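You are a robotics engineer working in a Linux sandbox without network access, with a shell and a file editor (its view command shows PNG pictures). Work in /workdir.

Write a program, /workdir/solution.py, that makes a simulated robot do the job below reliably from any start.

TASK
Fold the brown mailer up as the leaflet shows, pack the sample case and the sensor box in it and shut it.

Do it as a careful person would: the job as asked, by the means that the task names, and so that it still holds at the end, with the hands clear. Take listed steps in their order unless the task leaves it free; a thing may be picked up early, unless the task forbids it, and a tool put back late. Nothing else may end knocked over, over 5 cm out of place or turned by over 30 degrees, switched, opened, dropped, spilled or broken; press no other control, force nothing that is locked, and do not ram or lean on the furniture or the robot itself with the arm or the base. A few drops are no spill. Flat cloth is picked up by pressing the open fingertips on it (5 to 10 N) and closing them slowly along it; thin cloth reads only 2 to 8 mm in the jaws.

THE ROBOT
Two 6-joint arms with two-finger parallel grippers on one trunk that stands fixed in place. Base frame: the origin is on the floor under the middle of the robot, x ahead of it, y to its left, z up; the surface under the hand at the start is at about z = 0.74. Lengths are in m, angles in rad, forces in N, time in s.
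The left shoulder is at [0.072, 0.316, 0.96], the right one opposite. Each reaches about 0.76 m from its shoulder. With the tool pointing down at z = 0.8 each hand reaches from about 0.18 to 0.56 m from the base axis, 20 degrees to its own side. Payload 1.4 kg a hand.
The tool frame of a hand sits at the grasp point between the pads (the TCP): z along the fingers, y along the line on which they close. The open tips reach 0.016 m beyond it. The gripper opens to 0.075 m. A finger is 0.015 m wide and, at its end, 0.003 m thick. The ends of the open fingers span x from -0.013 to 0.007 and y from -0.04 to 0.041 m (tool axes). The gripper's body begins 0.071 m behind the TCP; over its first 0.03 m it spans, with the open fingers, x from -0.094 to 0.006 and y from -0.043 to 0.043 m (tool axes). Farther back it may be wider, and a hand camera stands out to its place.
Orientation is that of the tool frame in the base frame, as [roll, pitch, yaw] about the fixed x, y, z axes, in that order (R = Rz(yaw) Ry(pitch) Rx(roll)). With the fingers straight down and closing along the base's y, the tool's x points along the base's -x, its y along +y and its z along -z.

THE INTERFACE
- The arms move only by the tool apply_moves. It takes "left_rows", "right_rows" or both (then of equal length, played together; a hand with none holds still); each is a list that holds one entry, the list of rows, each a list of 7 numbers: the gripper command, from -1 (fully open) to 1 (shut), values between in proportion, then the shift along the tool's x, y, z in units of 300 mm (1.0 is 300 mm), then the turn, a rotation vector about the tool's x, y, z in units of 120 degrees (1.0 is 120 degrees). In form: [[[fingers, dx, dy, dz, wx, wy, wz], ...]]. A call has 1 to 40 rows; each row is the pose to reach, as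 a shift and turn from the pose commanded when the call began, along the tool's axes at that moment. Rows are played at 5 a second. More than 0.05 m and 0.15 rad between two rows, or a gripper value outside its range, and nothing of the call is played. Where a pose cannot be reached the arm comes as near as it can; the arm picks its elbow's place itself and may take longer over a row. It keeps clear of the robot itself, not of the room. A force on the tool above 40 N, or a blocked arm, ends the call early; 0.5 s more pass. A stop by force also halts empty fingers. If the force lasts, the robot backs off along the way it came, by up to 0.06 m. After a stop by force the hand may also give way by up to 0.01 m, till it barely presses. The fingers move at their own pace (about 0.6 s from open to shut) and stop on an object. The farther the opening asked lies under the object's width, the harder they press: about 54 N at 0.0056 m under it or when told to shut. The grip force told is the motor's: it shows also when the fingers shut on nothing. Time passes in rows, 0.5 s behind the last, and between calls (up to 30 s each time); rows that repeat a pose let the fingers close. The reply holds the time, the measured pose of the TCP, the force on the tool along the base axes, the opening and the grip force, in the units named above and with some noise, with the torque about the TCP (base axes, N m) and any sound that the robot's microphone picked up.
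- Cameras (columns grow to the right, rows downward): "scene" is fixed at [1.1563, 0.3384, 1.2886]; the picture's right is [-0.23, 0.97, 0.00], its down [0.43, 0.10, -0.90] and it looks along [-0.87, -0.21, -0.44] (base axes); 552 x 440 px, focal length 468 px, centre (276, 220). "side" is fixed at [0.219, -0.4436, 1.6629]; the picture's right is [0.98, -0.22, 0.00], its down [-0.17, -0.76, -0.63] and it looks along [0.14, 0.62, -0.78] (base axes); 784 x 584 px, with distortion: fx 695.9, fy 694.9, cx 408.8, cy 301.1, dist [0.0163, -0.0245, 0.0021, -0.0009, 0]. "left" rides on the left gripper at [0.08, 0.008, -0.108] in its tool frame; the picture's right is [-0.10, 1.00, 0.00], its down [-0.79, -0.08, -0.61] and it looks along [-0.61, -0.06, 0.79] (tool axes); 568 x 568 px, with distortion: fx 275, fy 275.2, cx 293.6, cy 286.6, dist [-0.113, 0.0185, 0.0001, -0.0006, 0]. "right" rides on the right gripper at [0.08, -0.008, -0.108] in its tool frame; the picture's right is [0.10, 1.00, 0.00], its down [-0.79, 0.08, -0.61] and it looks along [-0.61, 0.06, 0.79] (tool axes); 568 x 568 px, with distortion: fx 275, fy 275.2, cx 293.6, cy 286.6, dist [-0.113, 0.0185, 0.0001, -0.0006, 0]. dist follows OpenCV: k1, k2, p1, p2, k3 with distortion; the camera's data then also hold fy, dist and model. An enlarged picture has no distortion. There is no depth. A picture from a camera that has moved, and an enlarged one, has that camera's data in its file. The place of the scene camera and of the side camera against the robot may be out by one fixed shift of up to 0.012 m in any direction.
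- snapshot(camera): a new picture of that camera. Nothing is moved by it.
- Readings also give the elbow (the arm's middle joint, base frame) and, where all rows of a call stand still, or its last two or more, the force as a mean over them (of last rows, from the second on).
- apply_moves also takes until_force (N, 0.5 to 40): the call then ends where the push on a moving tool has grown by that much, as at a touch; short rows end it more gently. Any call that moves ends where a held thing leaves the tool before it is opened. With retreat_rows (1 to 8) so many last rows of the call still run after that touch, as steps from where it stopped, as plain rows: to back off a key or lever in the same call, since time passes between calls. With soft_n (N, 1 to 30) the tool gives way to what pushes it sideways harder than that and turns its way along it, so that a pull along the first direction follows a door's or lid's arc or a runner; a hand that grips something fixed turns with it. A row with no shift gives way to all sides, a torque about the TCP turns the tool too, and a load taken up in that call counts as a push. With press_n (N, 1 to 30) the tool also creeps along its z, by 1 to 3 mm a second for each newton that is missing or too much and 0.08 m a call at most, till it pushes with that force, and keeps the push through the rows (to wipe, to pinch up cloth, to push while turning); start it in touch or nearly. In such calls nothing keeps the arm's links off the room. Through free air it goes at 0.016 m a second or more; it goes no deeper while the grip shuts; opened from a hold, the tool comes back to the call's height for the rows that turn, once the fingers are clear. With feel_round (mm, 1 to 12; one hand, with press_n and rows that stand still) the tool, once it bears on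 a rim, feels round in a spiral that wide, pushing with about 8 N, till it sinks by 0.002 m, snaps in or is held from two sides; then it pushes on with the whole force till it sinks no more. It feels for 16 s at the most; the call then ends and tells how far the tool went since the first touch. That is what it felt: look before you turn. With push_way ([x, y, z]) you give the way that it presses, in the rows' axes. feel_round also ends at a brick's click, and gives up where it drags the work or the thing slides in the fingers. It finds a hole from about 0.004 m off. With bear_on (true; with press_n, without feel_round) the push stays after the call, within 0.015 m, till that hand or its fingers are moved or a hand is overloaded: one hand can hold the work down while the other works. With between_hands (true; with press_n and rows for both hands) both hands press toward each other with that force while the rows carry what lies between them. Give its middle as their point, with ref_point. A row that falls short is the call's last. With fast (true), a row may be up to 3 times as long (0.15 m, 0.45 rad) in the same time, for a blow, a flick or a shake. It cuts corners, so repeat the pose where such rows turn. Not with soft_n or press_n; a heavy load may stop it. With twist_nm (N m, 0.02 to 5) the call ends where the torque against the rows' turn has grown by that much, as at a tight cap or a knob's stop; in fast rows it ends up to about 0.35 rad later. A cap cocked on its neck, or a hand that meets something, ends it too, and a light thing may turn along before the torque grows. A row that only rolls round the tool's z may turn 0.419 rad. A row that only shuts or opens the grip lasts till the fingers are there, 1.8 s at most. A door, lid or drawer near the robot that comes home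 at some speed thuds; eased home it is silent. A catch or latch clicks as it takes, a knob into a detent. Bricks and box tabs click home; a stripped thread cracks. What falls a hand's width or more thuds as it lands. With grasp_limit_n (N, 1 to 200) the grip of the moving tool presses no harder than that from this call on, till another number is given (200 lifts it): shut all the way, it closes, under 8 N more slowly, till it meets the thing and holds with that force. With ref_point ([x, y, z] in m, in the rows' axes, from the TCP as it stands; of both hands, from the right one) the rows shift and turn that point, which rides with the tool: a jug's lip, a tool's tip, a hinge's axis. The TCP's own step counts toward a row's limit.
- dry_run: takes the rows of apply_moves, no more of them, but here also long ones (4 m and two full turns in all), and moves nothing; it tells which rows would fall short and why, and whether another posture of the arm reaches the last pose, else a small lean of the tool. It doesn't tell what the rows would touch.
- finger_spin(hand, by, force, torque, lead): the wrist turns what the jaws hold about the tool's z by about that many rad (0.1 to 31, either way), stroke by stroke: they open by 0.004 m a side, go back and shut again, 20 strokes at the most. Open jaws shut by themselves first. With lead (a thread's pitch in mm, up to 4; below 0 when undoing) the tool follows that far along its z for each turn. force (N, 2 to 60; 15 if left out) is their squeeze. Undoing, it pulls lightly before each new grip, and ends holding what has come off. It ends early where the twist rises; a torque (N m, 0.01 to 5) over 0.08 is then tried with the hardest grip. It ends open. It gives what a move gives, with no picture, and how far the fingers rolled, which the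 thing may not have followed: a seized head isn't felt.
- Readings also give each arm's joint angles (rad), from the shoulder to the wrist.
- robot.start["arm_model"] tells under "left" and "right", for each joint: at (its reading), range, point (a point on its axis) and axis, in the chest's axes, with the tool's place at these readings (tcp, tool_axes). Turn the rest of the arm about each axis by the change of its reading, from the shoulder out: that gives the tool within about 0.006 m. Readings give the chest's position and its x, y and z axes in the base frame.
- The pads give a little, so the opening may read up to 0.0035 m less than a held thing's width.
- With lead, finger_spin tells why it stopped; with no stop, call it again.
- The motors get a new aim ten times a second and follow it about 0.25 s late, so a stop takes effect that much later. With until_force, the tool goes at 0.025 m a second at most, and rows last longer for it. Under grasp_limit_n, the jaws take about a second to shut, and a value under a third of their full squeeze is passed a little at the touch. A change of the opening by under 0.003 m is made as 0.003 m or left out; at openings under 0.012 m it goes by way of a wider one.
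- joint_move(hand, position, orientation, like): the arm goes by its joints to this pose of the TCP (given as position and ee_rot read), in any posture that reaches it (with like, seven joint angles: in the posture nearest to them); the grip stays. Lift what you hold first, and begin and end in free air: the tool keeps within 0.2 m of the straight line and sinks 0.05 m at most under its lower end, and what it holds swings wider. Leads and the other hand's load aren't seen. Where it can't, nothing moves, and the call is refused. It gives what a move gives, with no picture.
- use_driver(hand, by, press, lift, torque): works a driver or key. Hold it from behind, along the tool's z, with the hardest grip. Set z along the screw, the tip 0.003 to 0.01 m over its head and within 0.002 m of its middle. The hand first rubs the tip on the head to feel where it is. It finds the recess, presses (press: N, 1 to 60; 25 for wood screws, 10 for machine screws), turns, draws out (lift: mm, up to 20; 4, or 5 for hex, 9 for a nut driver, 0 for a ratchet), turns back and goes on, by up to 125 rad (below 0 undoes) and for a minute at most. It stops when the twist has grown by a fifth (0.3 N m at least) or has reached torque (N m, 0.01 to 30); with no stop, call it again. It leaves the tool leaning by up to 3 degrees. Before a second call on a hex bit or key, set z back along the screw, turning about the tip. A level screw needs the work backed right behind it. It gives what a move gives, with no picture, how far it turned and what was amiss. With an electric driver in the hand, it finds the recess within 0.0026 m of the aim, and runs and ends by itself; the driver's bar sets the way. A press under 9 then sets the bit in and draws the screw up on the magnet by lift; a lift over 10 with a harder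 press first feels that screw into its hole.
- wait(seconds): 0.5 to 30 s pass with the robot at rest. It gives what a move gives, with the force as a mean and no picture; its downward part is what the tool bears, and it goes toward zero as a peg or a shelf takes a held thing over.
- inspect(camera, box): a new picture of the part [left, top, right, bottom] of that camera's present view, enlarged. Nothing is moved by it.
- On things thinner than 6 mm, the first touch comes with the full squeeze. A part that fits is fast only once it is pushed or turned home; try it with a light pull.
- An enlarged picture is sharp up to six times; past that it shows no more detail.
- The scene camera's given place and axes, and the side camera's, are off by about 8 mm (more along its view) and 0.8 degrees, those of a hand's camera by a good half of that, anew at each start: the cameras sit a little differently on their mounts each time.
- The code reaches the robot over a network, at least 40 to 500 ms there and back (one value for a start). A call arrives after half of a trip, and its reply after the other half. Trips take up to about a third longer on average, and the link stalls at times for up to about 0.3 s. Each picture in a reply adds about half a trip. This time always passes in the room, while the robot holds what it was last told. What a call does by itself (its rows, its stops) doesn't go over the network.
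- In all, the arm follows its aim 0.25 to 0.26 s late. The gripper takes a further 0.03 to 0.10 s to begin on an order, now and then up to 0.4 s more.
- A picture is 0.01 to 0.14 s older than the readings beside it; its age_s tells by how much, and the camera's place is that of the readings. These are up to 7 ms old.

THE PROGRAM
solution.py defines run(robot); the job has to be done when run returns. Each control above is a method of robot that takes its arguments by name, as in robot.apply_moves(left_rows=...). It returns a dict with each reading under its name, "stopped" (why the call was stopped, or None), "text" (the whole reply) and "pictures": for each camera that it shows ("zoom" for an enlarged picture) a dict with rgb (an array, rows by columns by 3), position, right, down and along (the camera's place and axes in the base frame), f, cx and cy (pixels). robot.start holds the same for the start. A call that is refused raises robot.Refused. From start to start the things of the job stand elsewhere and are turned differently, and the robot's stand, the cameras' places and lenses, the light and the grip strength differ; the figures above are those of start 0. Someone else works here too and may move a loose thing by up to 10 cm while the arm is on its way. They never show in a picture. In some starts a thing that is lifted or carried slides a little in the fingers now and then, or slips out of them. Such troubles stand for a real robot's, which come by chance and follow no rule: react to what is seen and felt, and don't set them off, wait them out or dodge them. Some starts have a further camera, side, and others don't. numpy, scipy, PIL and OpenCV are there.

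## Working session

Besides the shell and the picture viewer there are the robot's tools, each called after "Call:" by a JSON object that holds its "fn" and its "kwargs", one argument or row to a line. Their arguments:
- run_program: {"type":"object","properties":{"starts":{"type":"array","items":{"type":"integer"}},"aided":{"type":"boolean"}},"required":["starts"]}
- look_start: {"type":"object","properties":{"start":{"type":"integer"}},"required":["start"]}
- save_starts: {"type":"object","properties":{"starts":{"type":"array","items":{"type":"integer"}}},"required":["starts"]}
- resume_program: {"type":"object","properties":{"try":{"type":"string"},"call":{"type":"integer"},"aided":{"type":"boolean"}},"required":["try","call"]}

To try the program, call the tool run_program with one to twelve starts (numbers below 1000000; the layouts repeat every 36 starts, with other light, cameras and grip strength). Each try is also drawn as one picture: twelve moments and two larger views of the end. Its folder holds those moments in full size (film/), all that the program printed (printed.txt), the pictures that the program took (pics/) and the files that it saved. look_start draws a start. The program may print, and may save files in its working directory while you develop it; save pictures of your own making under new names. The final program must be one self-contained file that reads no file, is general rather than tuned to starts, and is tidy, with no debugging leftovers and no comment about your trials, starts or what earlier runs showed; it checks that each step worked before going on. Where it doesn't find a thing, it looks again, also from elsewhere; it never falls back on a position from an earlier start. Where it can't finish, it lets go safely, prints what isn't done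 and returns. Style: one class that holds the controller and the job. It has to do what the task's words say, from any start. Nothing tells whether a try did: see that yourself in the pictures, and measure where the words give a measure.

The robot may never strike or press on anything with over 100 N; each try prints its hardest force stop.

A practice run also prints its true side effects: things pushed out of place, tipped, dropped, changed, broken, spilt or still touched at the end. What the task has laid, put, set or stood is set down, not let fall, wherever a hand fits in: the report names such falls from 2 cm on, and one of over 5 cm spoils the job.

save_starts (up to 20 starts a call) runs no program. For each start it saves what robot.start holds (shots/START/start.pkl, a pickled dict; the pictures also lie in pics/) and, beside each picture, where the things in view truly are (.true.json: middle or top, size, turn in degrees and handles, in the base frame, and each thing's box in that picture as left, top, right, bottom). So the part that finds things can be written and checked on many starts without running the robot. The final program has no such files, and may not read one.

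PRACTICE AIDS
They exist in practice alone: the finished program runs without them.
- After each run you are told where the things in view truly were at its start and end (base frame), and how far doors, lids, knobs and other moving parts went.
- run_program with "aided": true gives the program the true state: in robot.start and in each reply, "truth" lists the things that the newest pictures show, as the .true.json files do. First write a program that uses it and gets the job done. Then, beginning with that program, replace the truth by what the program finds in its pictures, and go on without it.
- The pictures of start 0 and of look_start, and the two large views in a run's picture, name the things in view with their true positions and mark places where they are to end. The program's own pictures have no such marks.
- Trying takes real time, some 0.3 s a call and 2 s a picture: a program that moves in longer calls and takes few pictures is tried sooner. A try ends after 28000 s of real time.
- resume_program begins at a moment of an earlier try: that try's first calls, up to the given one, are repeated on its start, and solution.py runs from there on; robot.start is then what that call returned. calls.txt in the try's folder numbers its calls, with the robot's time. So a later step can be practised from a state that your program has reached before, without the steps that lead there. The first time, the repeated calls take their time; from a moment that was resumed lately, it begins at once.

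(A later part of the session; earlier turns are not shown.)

```bash
cd /workdir; cat src/a_base.py
```

```text
"""Fold the brown mailer, pack the sample case and the sensor box in it, and shut it.

Lengths are in mm and z counts from the table top. Hinge angles, yaws and leans are in degrees.
The mailer's frame lies in the middle of its floor, x to the right and y toward the lid.
A side s is +1 for the right hand or the mailer's right half, and -1 for the left.
"""
import itertools
import re

import cv2
import numpy as np

RIGHT, LEFT = 1, -1
SIDES = (RIGHT, LEFT)
NAME = {RIGHT: 'right', LEFT: 'left'}
TABLE = 740.0
X, Y, Z = np.eye(3)


# ---------------------------------------------------------------- poses

def unit(v):
    v = np.asarray(v, float)
    return v / np.linalg.norm(v, axis=-1, keepdims=True)


def spin(vector):
    """Rotation matrix of a rotation vector (rad)."""
    return cv2.Rodrigues(np.asarray(vector, float))[0]


def about(axis, degrees):
    return spin(np.radians(degrees) * np.asarray(axis, float))


def spin_of(R):
    """Rotation vector (rad) of a rotation matrix."""
    v = np.array([R[2, 1] - R[1, 2], R[0, 2] - R[2, 0], R[1, 0] - R[0, 1]]) / 2
    return v if np.trace(R) > 2.999999 else cv2.Rodrigues(np.ascontiguousarray(R))[0].ravel()


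def pose(R=np.eye(3), p=(0, 0, 0)):
    T = np.eye(4)
    T[:3, :3], T[:3, 3] = R, p
    return T


def planar(x, y, yaw, z=0):
    return pose(about(Z, yaw), (x, y, z))


def carried(T, points):
    return np.asarray(points, float) @ T[:3, :3].T + T[:3, 3]


def between(A, B):
    """Shift and rotation vector from pose A to pose B, in A's axes."""
    return np.r_[A[:3, :3].T @ (B[:3, 3] - A[:3, 3]), spin_of(A[:3, :3].T @ B[:3, :3])]


def stepped(T, step):
    return T @ pose(spin(step[3:]), step[:3])


def frame(z, x):
    """Tool axes with the fingers along z and the camera's side as near to x as can be."""
    z = unit(z)
    x = unit(np.asarray(x, float) - z * (z @ np.asarray(x)))
    return np.column_stack([x, np.cross(z, x), z])


def lean(camera, to_x=0, to_y=0):
    """Tool axes for fingers that point down, with the wrist leaning toward +x and +y."""
    return frame(-np.r_[np.tan(np.radians([to_x, to_y])), 1], camera)


def polar(degrees):
    return np.array([np.cos(np.radians(degrees)), np.sin(np.radians(degrees))])


def grid(*ranges):
    return np.array(list(itertools.product(*ranges)), float)


def wrapped(degrees, period=360):
    return (degrees + period / 2) % period - period / 2


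# ---------------------------------------------------------------- the arms

JOINT_LOW = np.array([-2.583, -1.536, 0.035, -1.536, 0.035, -2.059])
JOINT_HIGH = np.array([3.019, 2.059, 3.054, 1.536, 3.107, 2.059])
JOINT_ZERO = np.array([0, 0, np.pi / 2, 0, np.pi / 2, 0])
JOINT_POINTS = np.array([[0, 0, 0], [20, 0, 0], [20, 0, 264], [265, 0, 324], [339, 0, 324], [339, 0, 324]])
SHOULDER = {s: np.array([60, -300 * s, 960 - TABLE]) for s in SIDES}
STIFFNESS = np.array([80, 80, 80, 10, 10, 10.0])
FRICTION = np.radians([0.28, 1.25, 0.85, 0.7, 0.75, 0.68])
OPEN = 75.0
TIP = np.array([0, 0, 16.0])

# What the motors do not read, as mean and spread: joint offsets, sag per N m, backlash, shift and
# turn of the shoulder, link lengths, shift and turn of the camera on its mount.
FLAW_MEAN = np.r_[0, 0.015, 0, 0.02, 0, 0, 0, 0.0003, 0.0002, 0.01, 0.006, 0,
                  np.radians([0.19, 0.08, 0.05, 0.08, 0.15, 0.12]), 5, 0, -4, 0, -0.023, 0, -2, -1, -3, 0, np.zeros(6)]
FLAW_SPREAD = np.r_[0.012, 0.015, 0.015, 0.035, 0.03, 0.045, 1e-5, 6e-4, 6e-4, 0.002, 0.002, 1e-5,
                    [7e-4] * 6, [7] * 3, [0.005] * 3, [2.5] * 4, [3.2] * 3, [0.006] * 3]


def forward(s, q):
    """Tool pose, and the point and axis of each joint, at joint angles q."""
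    T, points, axes = pose(p=SHOULDER[s]), [], []
    for point, axis, angle in zip(JOINT_POINTS, (s * Z, Y, Y, Y, -s * Z, s * X), q - JOINT_ZERO):
        points.append(carried(T, point))
        axes.append(T[:3, :3] @ axis)
        R = spin(axis * angle)
        T = T @ pose(R, point - R @ point)
    return T @ pose(np.column_stack([-Z, Y, X]), [505.3, 0, 280]), np.array(points), np.array(axes)


def inverse(s, T):
    """Joint angles for a tool pose, limits unheeded; beyond its reach the arm comes out straight."""
    wrist = carried(T, [-44, 0, -166.3]) - SHOULDER[s]
    azimuth = np.arctan2(wrist[1], wrist[0])
    R = spin(-azimuth * Z) @ T[:3, :3]
    swing, pitch = np.arcsin(np.clip(R[1, 2], -1, 1)), np.arctan2(-R[2, 2], R[0, 2])
    out, up = np.hypot(*wrist[:2]) - 20 - 74 * np.cos(pitch), wrist[2] + 74 * np.sin(pitch)
    span = np.hypot(out, up)
    upper = np.arctan2(out, up) - np.arccos(np.clip((264 ** 2 + span ** 2 - 245 ** 2 - 60 ** 2) / (528 * span), -1, 1))
    fore = np.arctan2(264 * np.cos(upper) - up, out - 264 * np.sin(upper)) + np.arctan2(60, 245)
    x = (spin(pitch * Y) @ spin(swing * Z)).T @ R[:, 0]
    return np.array([s * azimuth, upper, fore - upper + np.pi / 2, pitch - fore, np.pi / 2 - s * swing,
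                     s * np.arctan2(x[1], -x[2])])


def leeway(q):
    """Distance (rad) of the joint angles from their limits, and of the elbow from straight."""
    return min((q - JOINT_LOW).min(), (JOINT_HIGH - q).min(), (q[2] - 0.4) / 2)


def torques(points, axes, at, force):
    return np.cross(axes, at - points) @ force / 1000


def actual(s, flaws, q, heading, push):
    """Where the tool truly is when the motors read q, last went along `heading` and push with a force."""
    T, points, axes = forward(s, q)
    masses = np.array([1.47, 0.98, 0.46, 0.35, 0.6])
    centres = np.array([points[1:3].mean(0), points[2:4].mean(0), points[4], points[4], carried(T, [-44, 0, -100])])
    levers = np.cross(axes[:, None], centres - points[:, None])[..., 2] * np.triu(np.ones((6, 6)))[:, 1:]
    load = -9.81e-3 * levers @ masses - torques(points, axes, T[:3, 3], push)
    T, points, axes = forward(s, q + flaws[:6] + flaws[6:12] * load - flaws[12:18] * heading)
    T[:3, 3] += flaws[24:28] @ np.vstack([unit(np.diff(points[1:5], axis=0)), axes[1]]) - SHOULDER[s]
    return pose(spin(flaws[21:24]), SHOULDER[s] + flaws[18:21]) @ T


HAND_BALLS = np.array([*np.linspace([-44, 0, -100, 29], [-44, 0, -180, 30], 5), [-86, 0, -98, 16],
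                       *[[x, y, -76, 15] for x in (-84, -58, -32, -7) for y in (-30, -10, 10, 30)],
                       *np.linspace([0, 0, -124, 6], [64, 0, -124, 6], 5), [84, 0, -122, 18]])
FINGER_BALLS = np.array([[0, 1.5, 13, 3.5], [-4, 2, 4, 5], [-1, 4, -10, 7], [-18, 4, -10, 7], [-3, 7, -28, 9],
                         [-20, 7, -28, 9], [-37, 7, -28, 9], [-6, 12, -53, 13], [-30, 12, -53, 13],
                         [-55, 12, -53, 13], [-84, 12, -60, 13]])
BEAM_BALLS = grid((50, 115), range(-360, 361, 40), [835 - TABLE], [50])
LINK_BALLS, WRIST_BALLS = 15, 20


def balls(s, q, gap):
    """The arm as balls (x, y, z, radius), from the shoulder to the fingers."""
    T, (_, shoulder, elbow, wrist, swivel, _), (_, pin, *_) = forward(s, q)
    ahead, neck = spin(pin * np.arctan2(60, 245)) @ unit(wrist - elbow), unit(swivel - wrist)
    over, out = np.cross(ahead, pin), np.cross(neck, pin)
    arm = [*np.linspace(np.r_[shoulder, 40], np.r_[elbow, 35], 7), np.r_[elbow + 18 * pin, 40],
           np.r_[elbow - 18 * pin, 40], np.r_[elbow + 55 * over + 40 * ahead, 42],
           *np.linspace(np.r_[elbow + 60 * over + 80 * ahead, 30], np.r_[wrist - 40 * ahead, 30], 5),
           np.r_[wrist + 8 * pin, 37], np.r_[wrist - 8 * pin, 37], np.r_[wrist + 20 * neck + 50 * out, 30],
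           np.r_[swivel + 55 * out, 34], np.r_[swivel + 80 * out, 34]]
    finger = FINGER_BALLS + [0, gap / 2, 0, 0]
    hand = np.vstack([HAND_BALLS, finger, finger * [1, -1, 1, 1]])
    return np.vstack([arm, np.c_[carried(T, hand[:, :3]), hand[:, 3]]])


def apart(A, B):
    return np.linalg.norm(A[:, None, :3] - B[:, :3], axis=2) - A[:, 3:] - B[:, 3]


def from_body(s, arm):
    """Room between an arm's wrist and hand and the robot's beam and its own upper arm."""
    outer = arm[LINK_BALLS:]
    d = np.c_[outer[:, 0] - 160, abs(outer[:, 1]) - 450, abs(outer[:, 2] + TABLE - 835) - 42]
    beam = np.linalg.norm(np.maximum(d, 0), axis=1) + np.minimum(d.max(1), 0) - outer[:, 3]
    own = np.vstack([arm[:5], np.r_[SHOULDER[s] - 70 * Z, 50], np.r_[SHOULDER[s] - 30 * Z, 50]])
    return min(beam.min(), apart(own, arm[WRIST_BALLS:]).min())


def from_arm(A, B):
    """Room between two arms; the links must keep farther off than the hands."""
    room = apart(A, B)
    room[:LINK_BALLS] -= 30
    room[LINK_BALLS:, :LINK_BALLS] -= 30
    return room.min()


# ---------------------------------------------------------------- the mailer and its contents

def blank():
    """The panels as (parent, point on the hinge, direction away from it, outline), lying flat."""
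    def whole(half):
        return half + [(-x, y) for x, y in half[::-1] if x]

    panels = {
        'floor': (None, (0, 0), (0, 1), whole([(108.3, -66.5), (108.3, 66.5)])),
        'front': ('floor', (0, -66.5), (0, -1), whole([(105, -66.5), (105, -130), (10, -130), (7.2, -122.5),
                                                       (0, -119.5)])),
        'back': ('floor', (0, 66.5), (0, 1), whole([(105, 66.5), (105, 131.4)])),
        'lid': ('back', (0, 131.4), (0, 1), whole([(97, 131.4), (97, 261.3)])),
        'flap': ('lid', (0, 261.3), (0, 1), whole([(92.3, 261.3), (92.3, 299), (90.5, 308), (84, 316), (72, 319.5)]))}
    ear = [(105, 69), (163, 69.5), (167, 73.5), (167, 112), (141.5, 126), (105, 127.5)]
    inner = [(180, 63.3), (242, 60.3), (242, 47), (245, 46), (245, 24), (242, 23)]
    for s in SIDES:
        for name, parent, hinge, outline in (
                ('front ear', 'front', 105, [(x, -y) for x, y in ear]), ('back ear', 'back', 105, ear),
                ('outer', 'floor', 108.3, [(108.3, 67.3), (173.2, 67.3), (173.2, -67.3), (108.3, -67.3)]),
                ('ridge', ('outer', s), 173.2, [(173.2, 63.3), (180, 63.3), (180, -63.3), (173.2, -63.3)]),
                ('inner', ('ridge', s), 180, inner + [(x, -y) for x, y in inner[::-1]]),
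                ('wing', 'lid', 97, [(97, 133), (117, 139.5), (135, 160), (152.5, 188), (152.5, 234.5), (97, 253.5)])):
            panels[name, s] = (parent, (s * hinge, 0), (s, 0), [(s * x, y) for x, y in outline])
    return panels


CARD = 3.0
PANELS = blank()
HINGES = list(PANELS)[1:]
ITEMS = {'sample case': (120, 56, 15.0), 'sensor box': (100, 45, 20.0)}
BODIES = [*PANELS, *ITEMS]
# The scene is one vector: the mailer's x, y and yaw, its hinge angles, and each item's x, y, yaw and z.
SLOT = {'mailer': slice(0, 3), **{h: 3 + i for i, h in enumerate(HINGES)},
        **{item: slice(3 + len(HINGES) + 4 * i, 7 + len(HINGES) + 4 * i) for i, item in enumerate(ITEMS)}}
SCENE_SIZE = 3 + len(HINGES) + 4 * len(ITEMS)


def folded(name, angles):
    """Pose of a panel in the mailer's frame at the given hinge angles (flat where none is given)."""
    parent = PANELS[name][0]
    return np.eye(4) if parent is None else folded(parent, angles) @ hinged(name, angles.get(name, 0))


def hinged(name, angle):
    _, (x, y), (u, v), _ = PANELS[name]
    R, pivot = about((v, -u, 0), angle), np.array([x, y, CARD / 2])
    return pose(R, pivot - R @ pivot)


def placed(scene):
    """Poses of all bodies in the base frame."""
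    poses = {'floor': planar(*scene[:3])}
    for name in HINGES:
        poses[name] = poses[PANELS[name][0]] @ hinged(name, scene[SLOT[name]])
    return np.array([*poses.values(), *[planar(*scene[SLOT[item]]) for item in ITEMS]])


def solids():
    """Each body as a convex set of planes, and points along its edges (body, point, way, shift to the other face)."""
    planes, edges = np.tile([0, 0, 1, -1e3], (len(BODIES), 14, 1)), []

    def trace(body, corners, z, across):
        for a, b in zip(corners[:-1], corners[1:]):
            n = int(round(np.linalg.norm(b - a) / 5))
            edges.extend([body, *(a + (b - a) * (k + 0.5) / n), z, *unit(b - a), 0, across] for k in range(n))

    for body, name in enumerate(BODIES):
        if name in ITEMS:
            outline, height = np.array([[1, 1], [-1, 1], [-1, -1], [1, -1]]) * ITEMS[name][:2] / 2, ITEMS[name][2]
        else:
            outline, height = np.array(PANELS[name][3], float), CARD
        hull = cv2.convexHull(outline.astype('f4'))[:, 0].astype(float)
        normals = unit((np.roll(hull, -1, 0) - hull) @ [[0, -1], [1, 0]])
        planes[body, :len(hull) + 2] = [[0, 0, -1, 0], [0, 0, 1, -height],
                                        *np.c_[normals, 0 * hull[:, 0], -(normals * hull).sum(1)]]
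        for z in (0, height):
            trace(body, np.vstack([outline, outline[:1]]), z, height - 2 * z)
        if name in HINGES:
            _, point, away, _ = PANELS[name]
            trace(body, outline[abs((outline - point) @ away) < 0.1] + np.multiply(away, CARD / 2), CARD, -CARD)
    return planes, np.array(edges)


PLANES, EDGES = solids()
OUTLINE = EDGES[(EDGES[:, 0] < len(PANELS)) & (EDGES[:, 3] == 0), 1:4][::4]
PIVOT = np.array([0, 60, 0])


def from_things(arm, poses):
    """Room between the balls of an arm and each body."""
    local = np.einsum('bij,bni->bnj', poses[:, :3, :3], arm[:, :3] - poses[:, None, :3, 3])
    d = local @ PLANES[..., :3].transpose(0, 2, 1) + PLANES[:, None, :, 3]
    faces, rim = d[..., :2].max(2), d[..., 2:].max(2)
    return (np.hypot(np.maximum(faces, 0), np.maximum(rim, 0)) - arm[:, 3]).min(1)
```

```bash
cd /workdir; cat src/b_see.py
```

```text
# ---------------------------------------------------------------- seeing

def project(picture, points):
    """Pixels of points given in the camera's frame; what lies behind or far aside falls outside the picture."""
    xy = points[..., :2] / np.maximum(points[..., 2:], 1e-3)
    x, y = xy[..., 0], xy[..., 1]
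    k1, k2, p1, p2, _ = picture.get('dist', [0] * 5)
    r2 = np.minimum(x * x + y * y, 4)
    scale = 1 + r2 * (k1 + r2 * k2) + 2 * (p1 * y + p2 * x)
    return np.stack([picture['f'] * (x * scale + p2 * r2) + picture['cx'],
                     picture.get('fy', picture['f']) * (y * scale + p1 * r2) + picture['cy']], -1)


def mounted(picture):
    """The camera's pose as the motors read it."""
    return pose(frame(picture['along'], picture['right']), 1000 * np.array(picture['position']) - TABLE * Z)


def pixels(picture, camera, points):
    return project(picture, (points - camera[:3, 3]) @ camera[:3, :3])


def sample(image, uv, border=0):
    uv = np.clip(uv, -99, 9999).astype('f4').reshape(len(uv), -1, 2), uv.shape[:-1]
    values = cv2.remap(image, uv[0], None, cv2.INTER_LINEAR, borderValue=border)
    return values.reshape(uv[1] + image.shape[2:])


def develop(picture, camera, arms, grey):
    """Add to a picture what is read from it: colours, where it shows card, and where no arm hides the view."""
    picture['light'] = cv2.GaussianBlur(picture['rgb'].astype('f4'), (0, 0), 0.7) + 40
    smooth = cv2.GaussianBlur(picture['light'], (0, 0), 1.0)
    picture['tint'] = tint = np.log(smooth[..., [0, 1]] / smooth[..., [1, 2]]) - grey
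    picture['card'] = np.clip((tint.sum(2) - 0.1) / 0.08, 0, 1) * (tint.min(2) > 0.02).astype('f4')
    clear = np.ones(tint.shape[:2], 'u1')
    ring = np.array([polar(a) for a in range(0, 360, 30)])
    for ball in arms:
        sight = (ball[:3] - camera[:3, 3]) @ camera[:3, :3]
        if sight[2] > ball[3] + 8:
            rim = sight + (ball[3] * 1.1 + 3.5) * ring @ frame(sight, X + 0.1 * Y)[:, :2].T
            cv2.fillConvexPoly(clear, np.clip(project(picture, rim), -2000, 2000).astype('i4'), 0)
    picture['clear'] = clear.astype('f4')


def cast(poses, eye, points):
    """For rays from the eye through points: the share of the way to the first face hit, and that face's normal."""
    normals = PLANES[..., :3] @ poses[:, :3, :3].transpose(0, 2, 1)
    height = ((eye - poses[:, None, :3, 3]) * normals).sum(2) + PLANES[..., 3]
    rate = (normals.astype('f4') @ (points - eye).T.astype('f4')) + np.float32(1e-9)
    share = -height.astype('f4')[..., None] / rate
    enter = np.where(rate < 0, share, 0)
    first = enter.max(1)
    first[(first >= np.where(rate > 0, share, np.inf).min(1)) | (first <= 0)] = 99
    body, ray = first.argmin(0), np.arange(len(points))
    return first[body, ray], normals[body, enter[body, :, ray].argmax(1)], body


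def edge_points(edges, poses, shift=0):
    T = poses[edges[:, 0].astype(int)]
    return np.einsum('nij,nj->ni', T[:, :3, :3], edges[:, 1:4] + shift) + T[:, :3, 3]


def visible(picture, camera, scene):
    """The edge points that should show: their rows, pixels, normals, weights, and on which side no card lies."""
    poses, eye = placed(scene), camera[:3, 3]
    points = edge_points(EDGES, poses)
    keep = sample(picture['clear'], pixels(picture, camera, points)) > 0.99
    edges, points = EDGES[keep], points[keep]
    keep = (1 - cast(poses, eye, points)[0]) * np.linalg.norm(points - eye, axis=1) < 1.0
    edges, points = edges[keep], points[keep]
    uv = pixels(picture, camera, points)
    way, across = edge_points(edges, poses, edges[:, 4:7]) - points, edge_points(edges, poses, edges[:, 7:] * Z) - points
    along = pixels(picture, camera, points + way) - uv
    normal = unit(along + 1e-9) @ [[0, 1], [-1, 0]]
    aside = unit(np.cross(points - eye, way))
    aside *= 4 / ((pixels(picture, camera, points + aside) - uv) * normal).sum(1)[:, None]
    (near, face, body), (far, other, second) = cast(poses, eye, points - aside), cast(poses, eye, points + aside)
    differ = ((face * other).sum(1) < 0.93) | (abs(near - far) > 0.1) | ((body != second) & (abs(near - far) > 0.04))
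    band = abs(((pixels(picture, camera, points + across) - uv) * normal).sum(1))
    keep = differ & (np.minimum(near, far) < 99) & ((((points - eye) * across).sum(1) > 0) | (band > 4))
    bare = ((far == 99) | (second >= len(PANELS))) * 1 - ((near == 99) | (body >= len(PANELS)))
    weight = np.minimum(np.linalg.norm(along, axis=1) / 1.5, 1.5)
    return edges[keep], uv[keep], normal[keep], weight[keep], bare[keep]


def steps_across(picture, edges, uv, normal, bare, reach):
    """Strength and exact offset of the brightness steps along each edge point's normal."""
    offsets = np.arange(-reach - 5, reach + 6)
    line = uv[:, None] + offsets[:, None] * normal[:, None]
    along = (normal @ [[0, 2], [-2, 0]])[:, None]
    light = sum(sample(picture['light'], line + k * along, (40,) * 3) for k in (-1, 0, 1))
    card, clear = sample(picture['card'], line), sample(picture['clear'], line)
    step = np.linalg.norm((light[:, 2:] - light[:, :-2]) / (light[:, 2:] + light[:, :-2]), axis=2)
    before, here, after = step[:, 3:-5], step[:, 4:-4], step[:, 5:-3]
    strength = np.maximum(here - 0.02, 0) / (here + 0.04) * ((here >= before) & (here > after))
    strength *= np.minimum(clear[:, 2:-8], clear[:, 8:-2]) > 0.99
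    low, high, bare = card[:, :-10], card[:, 10:], bare[:, None]
    inside, outside = np.where(bare > 0, low, high), np.where(bare > 0, high, low)
    fits = np.where(bare, np.maximum(inside, card[:, 5:-5]) * (1 - 0.6 * outside), 0.8 * np.maximum(low, high))
    strength *= np.where(edges[:, :1] < len(PANELS), fits, 1)
    exact = offsets[5:-5] + np.clip((before - after) / (2 * (before + after - 2 * here) - 1e-9), -0.5, 0.5)
    return strength.astype('f4'), exact.astype('f4')


def align(slope, weight, strength, exact, starts, blurs, spent):
    """Pull many starts onto the steps found, coarse to fine; slope is pixels per unit of spread."""
    reach, rows, size = strength.shape[1] // 2, np.arange(len(slope)), slope.shape[1]
    squares = (slope[:, :, None] * slope[:, None]).reshape(len(slope), -1).astype('f4')

    def blurred(table, blur):
        return cv2.GaussianBlur(table, (0, 1), blur, borderType=cv2.BORDER_CONSTANT) * blur * 2.507

    def cells(z):
        return rows, np.clip(np.rint(z @ slope.T).astype(int) + reach, 0, 2 * reach)

    z = starts
    for blur in blurs:
        mass = blurred(strength, blur) + 1e-6
        goal, trust = blurred(strength * exact, blur) / mass, weight[:, None] * mass / (mass + 0.3) / (1 + blur ** 2)
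        for _ in range(2):
            at = cells(z)
            information = (trust[at].astype('f4') @ squares).reshape(-1, size, size) + np.eye(size)
            z = np.linalg.solve(information, ((trust[at] * goal[at]) @ slope - spent)[..., None])[..., 0]
    return z, np.minimum(mass[cells(z)], 0.8), information


def fit(picture, camera, scene, doubt):
    """Fit the scene's edges to a picture.

    The unknowns are a step of the camera and a change of the scene, with covariance `doubt`.
    Gives a score, the change, its covariance, and for each body how much of it showed and how well.
    """
    root, rng = np.linalg.cholesky(doubt), np.random.default_rng(0)
    z = np.zeros(len(doubt))
    for tries, blurs in ((96, (6, 3, 1.5)), (32, (3, 1.5)), (1, (1.5, 1.1))):
        change = root @ z
        edges, uv, normal, weight, bare = visible(picture, stepped(camera, change[:6]), scene + change[6:])
        if len(edges) < 20:
            return -1e3, 0 * z, doubt, np.zeros(len(BODIES)), np.zeros(len(BODIES))
        points, slope = edge_points(edges, placed(scene + change[6:])), []
        for k, nudge in enumerate(np.diag(np.sqrt(np.diag(doubt)) * 1e-2)):
            moved = edge_points(edges, placed(scene + (change + nudge)[6:])) if k >= 6 else points
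            shifted = pixels(picture, stepped(camera, (change + nudge)[:6]), moved)
            slope.append(((shifted - uv) * normal).sum(1) / nudge[k])
        slope = np.transpose(slope) @ root
        reach = int(np.clip(3 * np.percentile(np.linalg.norm(slope, axis=1), 95), 10, 70)) if tries > 1 else 8
        strength, exact = steps_across(picture, edges, uv, normal, bare, reach)
        starts = rng.normal(size=(tries, len(z))) * np.linspace(0, 1.5, tries)[:, None]
        if tries < 96:
            starts *= rng.random(starts.shape) < 0.15
        step, match, information = align(slope, weight, strength, exact, starts, blurs, z)
        score = (match - 0.25) @ weight - 0.5 * ((z + step) ** 2).sum(1)
        best = score.argmax()
        z = z + step[best]
    body = edges[:, 0].astype(int)
    shown = np.bincount(body, weight, len(BODIES))
    quality = np.bincount(body, weight * (match[0] > 0.25), len(BODIES)) / np.maximum(shown, 1e-6)
    return score[0], root @ z, root @ np.linalg.solve(information[0], root.T), shown, quality


def colours(picture, camera):
    """Maps (0 to 1) of the colours that the things have, bright ones judged against the table."""
    red_green, green_blue = picture['tint'].transpose(2, 0, 1)
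    light, card = picture['light'].mean(2), picture['card']
    spots = pixels(picture, camera, grid(range(300, 660, 15), range(-380, 460, 15), [0]))
    bare = sample(light, spots)[(sample(picture['clear'], spots) > 0.99) & (sample(card, spots) < 0.1)]
    bright = np.clip((light / (np.median(bare) if len(bare) > 20 else 120) - 1.3) / 0.15, 0, 1)
    maps = {'card': card, 'white': bright * (1 - card) * (red_green + green_blue > -0.15),
            'blue': (-red_green - green_blue - 0.15) / 0.1, 'red': (red_green - np.maximum(green_blue, 0) - 0.15) / 0.1,
            'green': (np.minimum(-red_green, 2 * green_blue + 0.03) - 0.03) / 0.05}
    return {name: np.clip(image, 0, 1).astype('f4') for name, image in maps.items()}


TABLE_CELLS = grid(range(100, 900, 8), range(-720, 720, 8), [0]).reshape(100, 180, 3)


def table_cell(points):
    return (points[..., 1::-1] - TABLE_CELLS[0, 0, 1::-1]) / 8


def table_map(views):
    """For each cell, how far it lies inside the dark table top; small bright things on it do not count."""
    bright = seen = 0
    for picture, camera, maps in views:
        uv = pixels(picture, camera, TABLE_CELLS)
        clear = sample(picture['clear'], uv)
        bright, seen = bright + clear * sample(maps['white'], uv), seen + clear
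    beyond = cv2.morphologyEx((bright > 0.4 * seen - 0.01).astype('u1'), cv2.MORPH_CLOSE, np.ones((3, 3), 'u1'))
    _, labels, stats, _ = cv2.connectedComponentsWithStats(beyond)
    beyond &= stats[labels, cv2.CC_STAT_AREA] > 220
    return 8 * cv2.distanceTransform(1 - beyond, cv2.DIST_L2, 5)


def marks(thing, scene):
    """Points of a thing with the colour they should show (weight above 0) or should not."""
    if thing == 'sample case':
        rim = np.vstack([grid((-54, 0, 54), (-22, 22), [15]), grid((-54, 0, 54), (-14, 14), [15])])
        return [(rim, 'blue', 0.6), (grid((15, 30, 45), (-12, 12), [19]), 'red', 0.4)]
    if thing == 'sensor box':
        ring = np.vstack([grid((-40, 0, 40), (-48, 48), [0]), grid((-76, 76), (-20, 20), [0])])
        return [(grid(range(-44, 45, 22), (-19, -8, 3), [20]), 'white', 0.7),
                (grid(range(-44, 45, 22), (13, 19), [20]), 'green', 0.5), (ring, 'white', -0.7)]
    angles = {name: scene[SLOT[name]] for name in HINGES}
    points = []
    for name, (_, _, _, outline) in PANELS.items():
        corners = cv2.convexHull(np.array(outline, 'f4'))[:, 0]
        corners = corners - 7 * unit(corners - corners.mean(0))
        points.extend(carried(folded(name, angles), np.c_[corners, np.full(len(corners), CARD / 2)]))
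    return [(np.array(points), 'card', 1)]


def hunt(views, marked, middle, spread):
    """The x, y and yaw within `spread` of `middle` at which the marks fit the views best, and how well."""
    def score(places):
        cos, sin = polar(places[:, 2:])
        total = 0
        for points, colour, weight in marked:
            x, y, z = points.T
            world = np.stack([places[:, :1] + cos * x - sin * y, places[:, 1:2] + sin * x + cos * y, z + 0 * cos], -1)
            found = seen = 0
            for picture, camera, maps in views:
                uv = pixels(picture, camera, world.astype('f4'))
                clear = sample(picture['clear'], uv)
                found, seen = found + clear * sample(maps[colour], uv), seen + clear
            total = total + weight * ((found + 0.03) / (seen + 0.1)).mean(1)
        return total

    rng = np.random.default_rng(0)
    places = middle + rng.uniform(-1, 1, (8000, 3)) * spread
    for size in (16, 9, 5, 2.5):
        best = places[np.argsort(-score(places))[:int(6 * size)]]
        places = np.vstack([best, np.repeat(best, 25, 0) + rng.normal(size=(25 * len(best), 3)) * [size, size, size / 2]])
    scores = score(places)
    return places[scores.argmax()], scores.max()


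def apex(picture, uv):
    """Pixel of the fingertip that is expected near uv, if it stands out against card."""
    left, top = np.rint(uv).astype(int) - 32
    window = cv2.resize(picture['rgb'][top:top + 76, left:left + 64, 0], None, fx=4, fy=4, interpolation=cv2.INTER_CUBIC)
    dark, light = np.percentile(window, [3, 75])
    count, labels = cv2.connectedComponents((window < (dark + light) / 2).astype('u1'))
    if light - dark < 70 or not labels[-1].any():
        return None
    finger = labels == np.bincount(labels[-1])[1:].argmax() + 1
    first = np.argmax(finger.sum(1) > 6)
    widths = finger[first:first + 48].sum(1) / 4
    if first == 0 or len(widths) < 48 or not (5 < widths[16] < 12 and 12 < widths[47] < 22):
        return None
    return np.array([left + (np.nonzero(finger[first:first + 8])[1].mean() + 0.5) / 4 - 0.5, top + first / 4 - 0.5])
```

```bash
cd /workdir; cat src/c_ctl.py
```

```text
# ---------------------------------------------------------------- the robot at work

FLAWS = {RIGHT: slice(0, 34), LEFT: slice(34, 68)}
SCENE = slice(68, 68 + SCENE_SIZE)
TOWARD_ROBOT = -Y
NO_PUSH = np.zeros(3)
NUDGED, SHOVED = np.array([4, 4, 1.5]), np.array([20, 20, 5])


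class Packer:
    """Drives the two arms, tracks the mailer through the hand cameras and does the job."""

    def __init__(self, robot):
        self.robot, self.reply = robot, robot.start
        self.state = np.r_[FLAW_MEAN, FLAW_MEAN, np.zeros(SCENE_SIZE)]
        self.cov = np.diag(np.r_[FLAW_SPREAD, FLAW_SPREAD, np.full(SCENE_SIZE, 0.01)] ** 2)
        self.sent = {s: self.read_pose(s) for s in SIDES}
        self.mount = {s: np.linalg.inv(self.sent[s]) @ mounted(self.reply['pictures'][NAME[s]]) for s in SIDES}
        self.joints = {s: self.read_joints(s) for s in SIDES}
        self.gap = {s: self.read_gap(s) for s in SIDES}
        self.heading = {s: np.zeros(6) for s in SIDES}
        self.push = {s: NO_PUSH for s in SIDES}
        self.adrift, self.grey, self.heard = set(), {}, ''
        for item in ITEMS:
            self.forget(item)

    # ------------------------------------------------------------ readings and what is believed

    def read_pose(self, s):
        roll, pitch, yaw = self.reply[NAME[s] + '_ee_rot']
        return pose(spin(yaw * Z) @ spin(pitch * Y) @ spin(roll * X),
                    1000 * np.array(self.reply[NAME[s] + '_position']) - TABLE * Z)

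    def read_joints(self, s):
        return np.delete(self.reply[NAME[s] + '_joint angles'], 2)

    def read_gap(self, s):
        return 1000 * self.reply[NAME[s] + '_finger_gap']

    def tool(self, s, flaws=None):
        """Where the tool is."""
        q = self.read_joints(s)
        heading = np.tanh((inverse(s, self.sent[s]) - q) / 0.004)
        return actual(s, self.state[FLAWS[s]] if flaws is None else flaws, q, heading, self.push[s])

    def aim(self, s):
        """Where the tool is meant to be."""
        return actual(s, self.state[FLAWS[s]], self.joints[s], self.heading[s], self.push[s])

    def camera(self, s, flaws=None):
        flaws = self.state[FLAWS[s]] if flaws is None else flaws
        return self.tool(s, flaws) @ stepped(self.mount[s], flaws[28:])

    @property
    def scene(self):
        return self.state[SCENE]

    @property
    def box(self):
        return planar(*self.scene[:3])

    def value(self, name):
        return self.scene[SLOT[name]].copy()

    def believe(self, name, value, spread):
        """Start afresh on a hinge angle or a thing's place."""
        index = np.atleast_1d(np.arange(len(self.state))[SCENE][SLOT[name]])
        self.cov[index] = self.cov[:, index] = 0
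        self.state[index], self.cov[index, index] = value, np.square(spread)

    def doubt(self, name, spread):
        index = np.arange(len(self.state))[SCENE][SLOT[name]]
        self.cov[index, index] += np.square(spread)

    def forget(self, item):
        self.believe(item, (-2000, 0, 0, -2000), 0.01)

    # ------------------------------------------------------------ moving

    def posture(self, s, T, heading=np.zeros(6), push=NO_PUSH):
        """The joint readings at which the tool truly has pose T."""
        asked = T
        for _ in range(2):
            q = inverse(s, asked)
            asked = forward(s, q)[0] @ np.linalg.inv(actual(s, self.state[FLAWS[s]], q, heading, push)) @ T
        return inverse(s, asked)

    def room(self, s, q, gap):
        """Least room between an arm at joint angles q and the robot or the table."""
        arm = balls(s, q, gap)
        return min(from_body(s, arm), from_arm(arm, balls(-s, self.joints[-s], self.gap[-s])))

    def reachable(self, s, T, gap, slack=0.04):
        q = self.posture(s, T)
        return leeway(q) > slack and self.room(s, q, gap) > 14

    def headroom(self, s, q, gap):
        """Least room between an arm and anything known."""
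        arm = balls(s, q, gap)
        arm[:, :3] = carried(actual(s, self.state[FLAWS[s]], q, np.zeros(6), NO_PUSH) @ np.linalg.inv(forward(s, q)[0]),
                             arm[:, :3])
        return min(self.room(s, q, gap), (arm[:, 2] - arm[:, 3]).min(), from_things(arm, placed(self.scene)).min())

    def move(self, ways, push=None, step=20, turn=5, hold=1, **options):
        """Lead the hands through their waypoints (tool pose, gap), `step` mm and `turn` degrees a row at most.

        The joints are soft, so each row is sent ahead of its pose by the joints' friction and by
        what makes the hand push with the force (N, in the mailer's axes) given for it.
        """
        count, here = max(map(len, ways.values())), {s: self.aim(s) for s in ways}
        paths = {s: [] for s in ways}
        for k in range(count):
            goals = {s: way[min(k, len(way) - 1)] for s, way in ways.items()}
            legs = {s: between(here[s], goals[s][0]) for s in ways}
            n = int(max(max(np.linalg.norm(d[:3]) / step, np.degrees(np.linalg.norm(d[3:])) / turn)
                        for d in legs.values())) + 1
            for s, (T, gap) in goals.items():
                paths[s] += [(stepped(here[s], legs[s] * j / n), gap) for j in range(1, n + 1)]
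                here[s] = T
        rows = {s: [] for s in ways}
        for s, path in paths.items():
            before = self.push[s]
            after = self.box[:3, :3] @ push[s] if push and push.get(s) is not None else before
            for k, (T, gap) in enumerate(path + path[-1:] * hold):
                self.push[s] = before + (after - before) * min(1, (k + 1) / min(3, len(path) + hold))
                q = np.clip(self.posture(s, T, self.heading[s], self.push[s]), JOINT_LOW + 0.01, JOINT_HIGH - 0.01)
                self.heading[s] = np.clip(self.heading[s] + (q - self.joints[s]) / 0.004, -1, 1)
                self.joints[s] = q
                nominal, points, axes = forward(s, q)
                q = q + self.heading[s] * FRICTION + torques(points, axes, nominal[:3, 3], self.push[s]) / STIFFNESS
                rows[s].append((forward(s, np.clip(q, JOINT_LOW + 0.008, JOINT_HIGH - 0.008))[0], gap))
        self.play(rows, options)

    def play(self, rows, options):
        """Send poses as rows, split as the robot asks, and go on where a call ends because the fingers came off."""
        rows = {s: list(way) for s, way in rows.items()}
        while rows[min(rows)]:
            here, batch, done = dict(self.sent), {s: [] for s in rows}, []
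            for k in range(len(rows[min(rows)])):
                legs = {s: between(here[s], way[k][0]) for s, way in rows.items()}
                n = int(max(max(np.linalg.norm(d[:3]) / 48, np.linalg.norm(d[3:]) / 0.145) for d in legs.values())) + 1
                if len(done) + n > 40:
                    break
                done += [k] * (n - 1) + [k + 1]
                for s, way in rows.items():
                    for j in range(1, n + 1):
                        d = between(self.sent[s], stepped(here[s], legs[s] * j / n))
                        batch[s].append(np.r_[1 - 2 * way[k][1] / OPEN, d[:3] / 300, d[3:] / np.radians(120)].tolist())
                    here[s] = way[k][0]
            self.reply = self.robot.apply_moves(**{NAME[s] + '_rows': [batch[s]] for s in rows}, **options)
            text, stopped = self.reply['text'], self.reply['stopped']
            self.heard += ''.join(re.findall('heard:.*', text))
            row = re.search(r'stopped in row (\d+)', text)
            played = max(1, done[min(int(row[1]), len(done)) - 1]) if stopped and row else done[-1]
            for s, way in rows.items():
                self.sent[s], self.gap[s] = self.read_pose(s) if stopped else here[s], way[played - 1][1]
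                del way[:min(played, len(way) - 1) if stopped else played]
                if f'{NAME[s]} hand out of reach' in text:
                    self.adrift.add(s)
            if stopped and 'left the tool' not in text:
                for s in rows:
                    self.joints[s], self.push[s] = self.read_joints(s), NO_PUSH
                self.adrift.update(rows)
                raise RuntimeError('a hand met something: ' + str(stopped))

    def go(self, s, *way, push=None, **options):
        self.move({s: way}, {s: push}, **options)

    def at(self, point, R, gap, tip=TIP):
        """The waypoint that has the tool's point `tip` at a point of the mailer's frame, with the tool's axes R."""
        return self.box @ pose(R, np.asarray(point, float) - R @ tip), gap

    def by(self, s, shift=(0, 0, 0), gap=None, back=0):
        """The waypoint that is shifted from the present one in the mailer's axes, and drawn back along the fingers."""
        T = pose(p=self.box[:3, :3] @ shift) @ self.aim(s) @ pose(p=-back * Z)
        return T, self.gap[s] if gap is None else gap

    def press(self, s, push, hold=3):
        self.go(s, self.by(s), push=push, hold=hold)

    def grip(self, s, gap, hold=3, push=None, **options):
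        self.go(s, self.by(s, gap=gap), push=push, hold=hold, **options)

    def route(self, s, goal, gap):
        """Joint angles along the roomiest short way to a posture, and the room that it lacks."""
        start, wide = self.joints[s], max(gap, self.gap[s])
        wanted = min(18, self.headroom(s, start, wide) - 2, self.headroom(s, goal, wide) - 2)
        rest = self.posture(s, self.rest(s)[0])

        def raised(q, height):
            return np.clip(inverse(s, pose(p=height * Z) @ forward(s, q)[0]), JOINT_LOW + 0.03, JOINT_HIGH - 0.03)

        tried = []
        for vias in ([], [raised(start, 50)], [raised(goal, 50)], [raised(start, 60), raised(goal, 60)],
                     [raised(start, 130), raised(goal, 130)], [rest], [raised(start, 70), rest, raised(goal, 70)]):
            stops = [start, *vias, goal]
            path = [q for a, b in zip(stops[:-1], stops[1:])
                    for q in np.linspace(a, b, int(abs((b - a) * [15, 15, 15, 11, 11, 9]).max()) + 2)[1:]]
            tried.append((path, max(0, wanted - min(self.headroom(s, q, wide) for q in path))))
            if not tried[-1][1]:
                break
        return min(tried, key=lambda entry: entry[1])

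    def travel(self, s, waypoint, *then, step=45, **options):
        """Go through free air to a waypoint, and straight on through any further ones."""
        T, gap = waypoint
        path, _ = self.route(s, np.clip(self.posture(s, T), JOINT_LOW + 0.01, JOINT_HIGH - 0.01), gap)
        way = [(actual(s, self.state[FLAWS[s]], q, np.zeros(6), NO_PUSH), gap) for q in path[:-1]]
        self.go(s, *way, waypoint, *then, push=NO_PUSH, step=step, turn=8, **options)

    def viewpoint(self, s, eye, target, roll=0, gap=OPEN):
        """The waypoint at which the hand's camera is at `eye` and has `target` in the free part of its picture."""
        sight = np.subtract(target, eye)
        R = frame(sight, about(Z, roll) @ ((SHOULDER[s] - eye) * [1, 1, 0])) @ about(Y, 12)
        return pose(R, eye - R @ self.mount[s][:3, 3]), gap

    def rest(self, s, gap=OPEN):
        return self.viewpoint(s, np.array([290, -330 * s, 330]), (390, -190 * s, 0), gap=gap)

    def retire(self, s):
        """Take a hand out of the way; if the robot has lost track of its aim, set that anew."""
        self.travel(s, self.rest(s, self.gap[s]))
        if s in self.adrift:
            R, p = self.sent[s][:3, :3], self.sent[s][:3, 3]
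            angles = [np.arctan2(R[2, 1], R[2, 2]), -np.arcsin(R[2, 0]), np.arctan2(R[1, 0], R[0, 0])]
            self.reply = self.robot.joint_move(hand=NAME[s], position=((p + TABLE * Z) / 1000).tolist(),
                                               orientation=[float(a) for a in angles])
            self.adrift.remove(s)

    # ------------------------------------------------------------ looking

    def shoot(self, s):
        """A picture from a hand's camera, with the arms masked out."""
        picture = dict(self.robot.snapshot(camera=NAME[s])['pictures'][NAME[s]])
        if s not in self.grey:
            light = picture['rgb'][::3, ::3].reshape(-1, 3) + 40.0
            self.grey[s] = np.median(np.log(light[:, :2] / light[:, 1:]), 0).astype('f4')
        arms = []
        for t in SIDES:
            arms.append(balls(t, self.read_joints(t), self.read_gap(t)))
            arms[-1][:, :3] = carried(self.tool(t) @ np.linalg.inv(self.read_pose(t)), arms[-1][:, :3])
        develop(picture, self.camera(s), np.vstack([*arms, BEAM_BALLS]), self.grey[s])
        return picture

    def sensitivity(self, s, measure):
        """How a measure, given as a function of one arm's flaws, changes with the whole state."""
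        flaws, slope = self.state[FLAWS[s]], np.zeros((len(measure(self.state[FLAWS[s]])), len(self.state)))
        slope[:, FLAWS[s]] = np.transpose([(measure(flaws + d) - measure(flaws - d)) / (2 * d.sum())
                                           for d in np.diag(FLAW_SPREAD / 10)])
        return slope

    def look(self, s, *guesses, picture=None):
        """Fit the scene to a new picture, starting from each guess at some angles, and take up what it tells.

        Gives for each body the share of its edges found, or None where too little of it was in view.
        """
        picture, camera = picture or self.shoot(s), self.camera(s)
        slope = np.vstack([self.sensitivity(s, lambda flaws: between(camera, self.camera(s, flaws))),
                           np.eye(len(self.state))[SCENE]])
        wobble = np.r_[[0.8] * 3, [0.004] * 3, np.zeros(SCENE_SIZE)] * (1 + np.linalg.norm(self.push[s]) / 8)
        doubt, fits = slope @ self.cov @ slope.T + np.diag(wobble ** 2), []
        for guess, moved in itertools.product(guesses or [{}], (False, True)):
            scene, wider = self.scene.copy(), doubt.copy()
            wider[6:9, 6:9] += moved * np.diag(np.square(SHOVED))
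            for name, value in guess.items():
                scene[SLOT[name]] = value
            score, *result = fit(picture, camera, scene, wider)
            fits.append((score - moved * (4 + 0.1 * abs(score)), moved, scene, wider, *result))
        _, moved, scene, doubt, change, left, shown, quality = max(fits, key=lambda entry: entry[0])
        found = shown @ quality / max(shown.sum(), 1)
        if found > 0.45:
            self.doubt('mailer', moved * SHOVED)
            gain = self.cov @ np.linalg.solve(doubt, slope).T
            self.state[SCENE] = scene
            self.state += gain @ change
            self.cov -= gain @ (doubt - left) @ gain.T
            self.cov = (self.cov + self.cov.T) / 2
        seen = {name: share if amount > 6 and found > 0.45 else None for name, amount, share in zip(BODIES, shown, quality)}
        seen['mailer'] = shown[:len(PANELS)] @ quality[:len(PANELS)] / max(shown[:len(PANELS)].sum(), 40)
        return seen

    def find_fingertips(self, s, picture):
        """Learn how the camera sits on the hand from where the open fingertips show."""
        found = 0
        for finger in SIDES:
            tip = np.array([[6, finger * (self.read_gap(s) / 2 + 1.2), 15.7]])

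            def pixel(flaws):
                return pixels(picture, stepped(self.mount[s], flaws[28:]), tip)[0]

            expected = pixel(self.state[FLAWS[s]])
            seen = apex(picture, expected)
            if seen is not None:
                slope = self.sensitivity(s, pixel)
                spread = slope @ self.cov @ slope.T + 0.7 ** 2 * np.eye(2)
                if (seen - expected) @ np.linalg.solve(spread, seen - expected) < 25:
                    gain = self.cov @ np.linalg.solve(spread, slope).T
                    self.state += gain @ (seen - expected)
                    self.cov -= gain @ spread @ gain.T
                    found += 1
        return found
```

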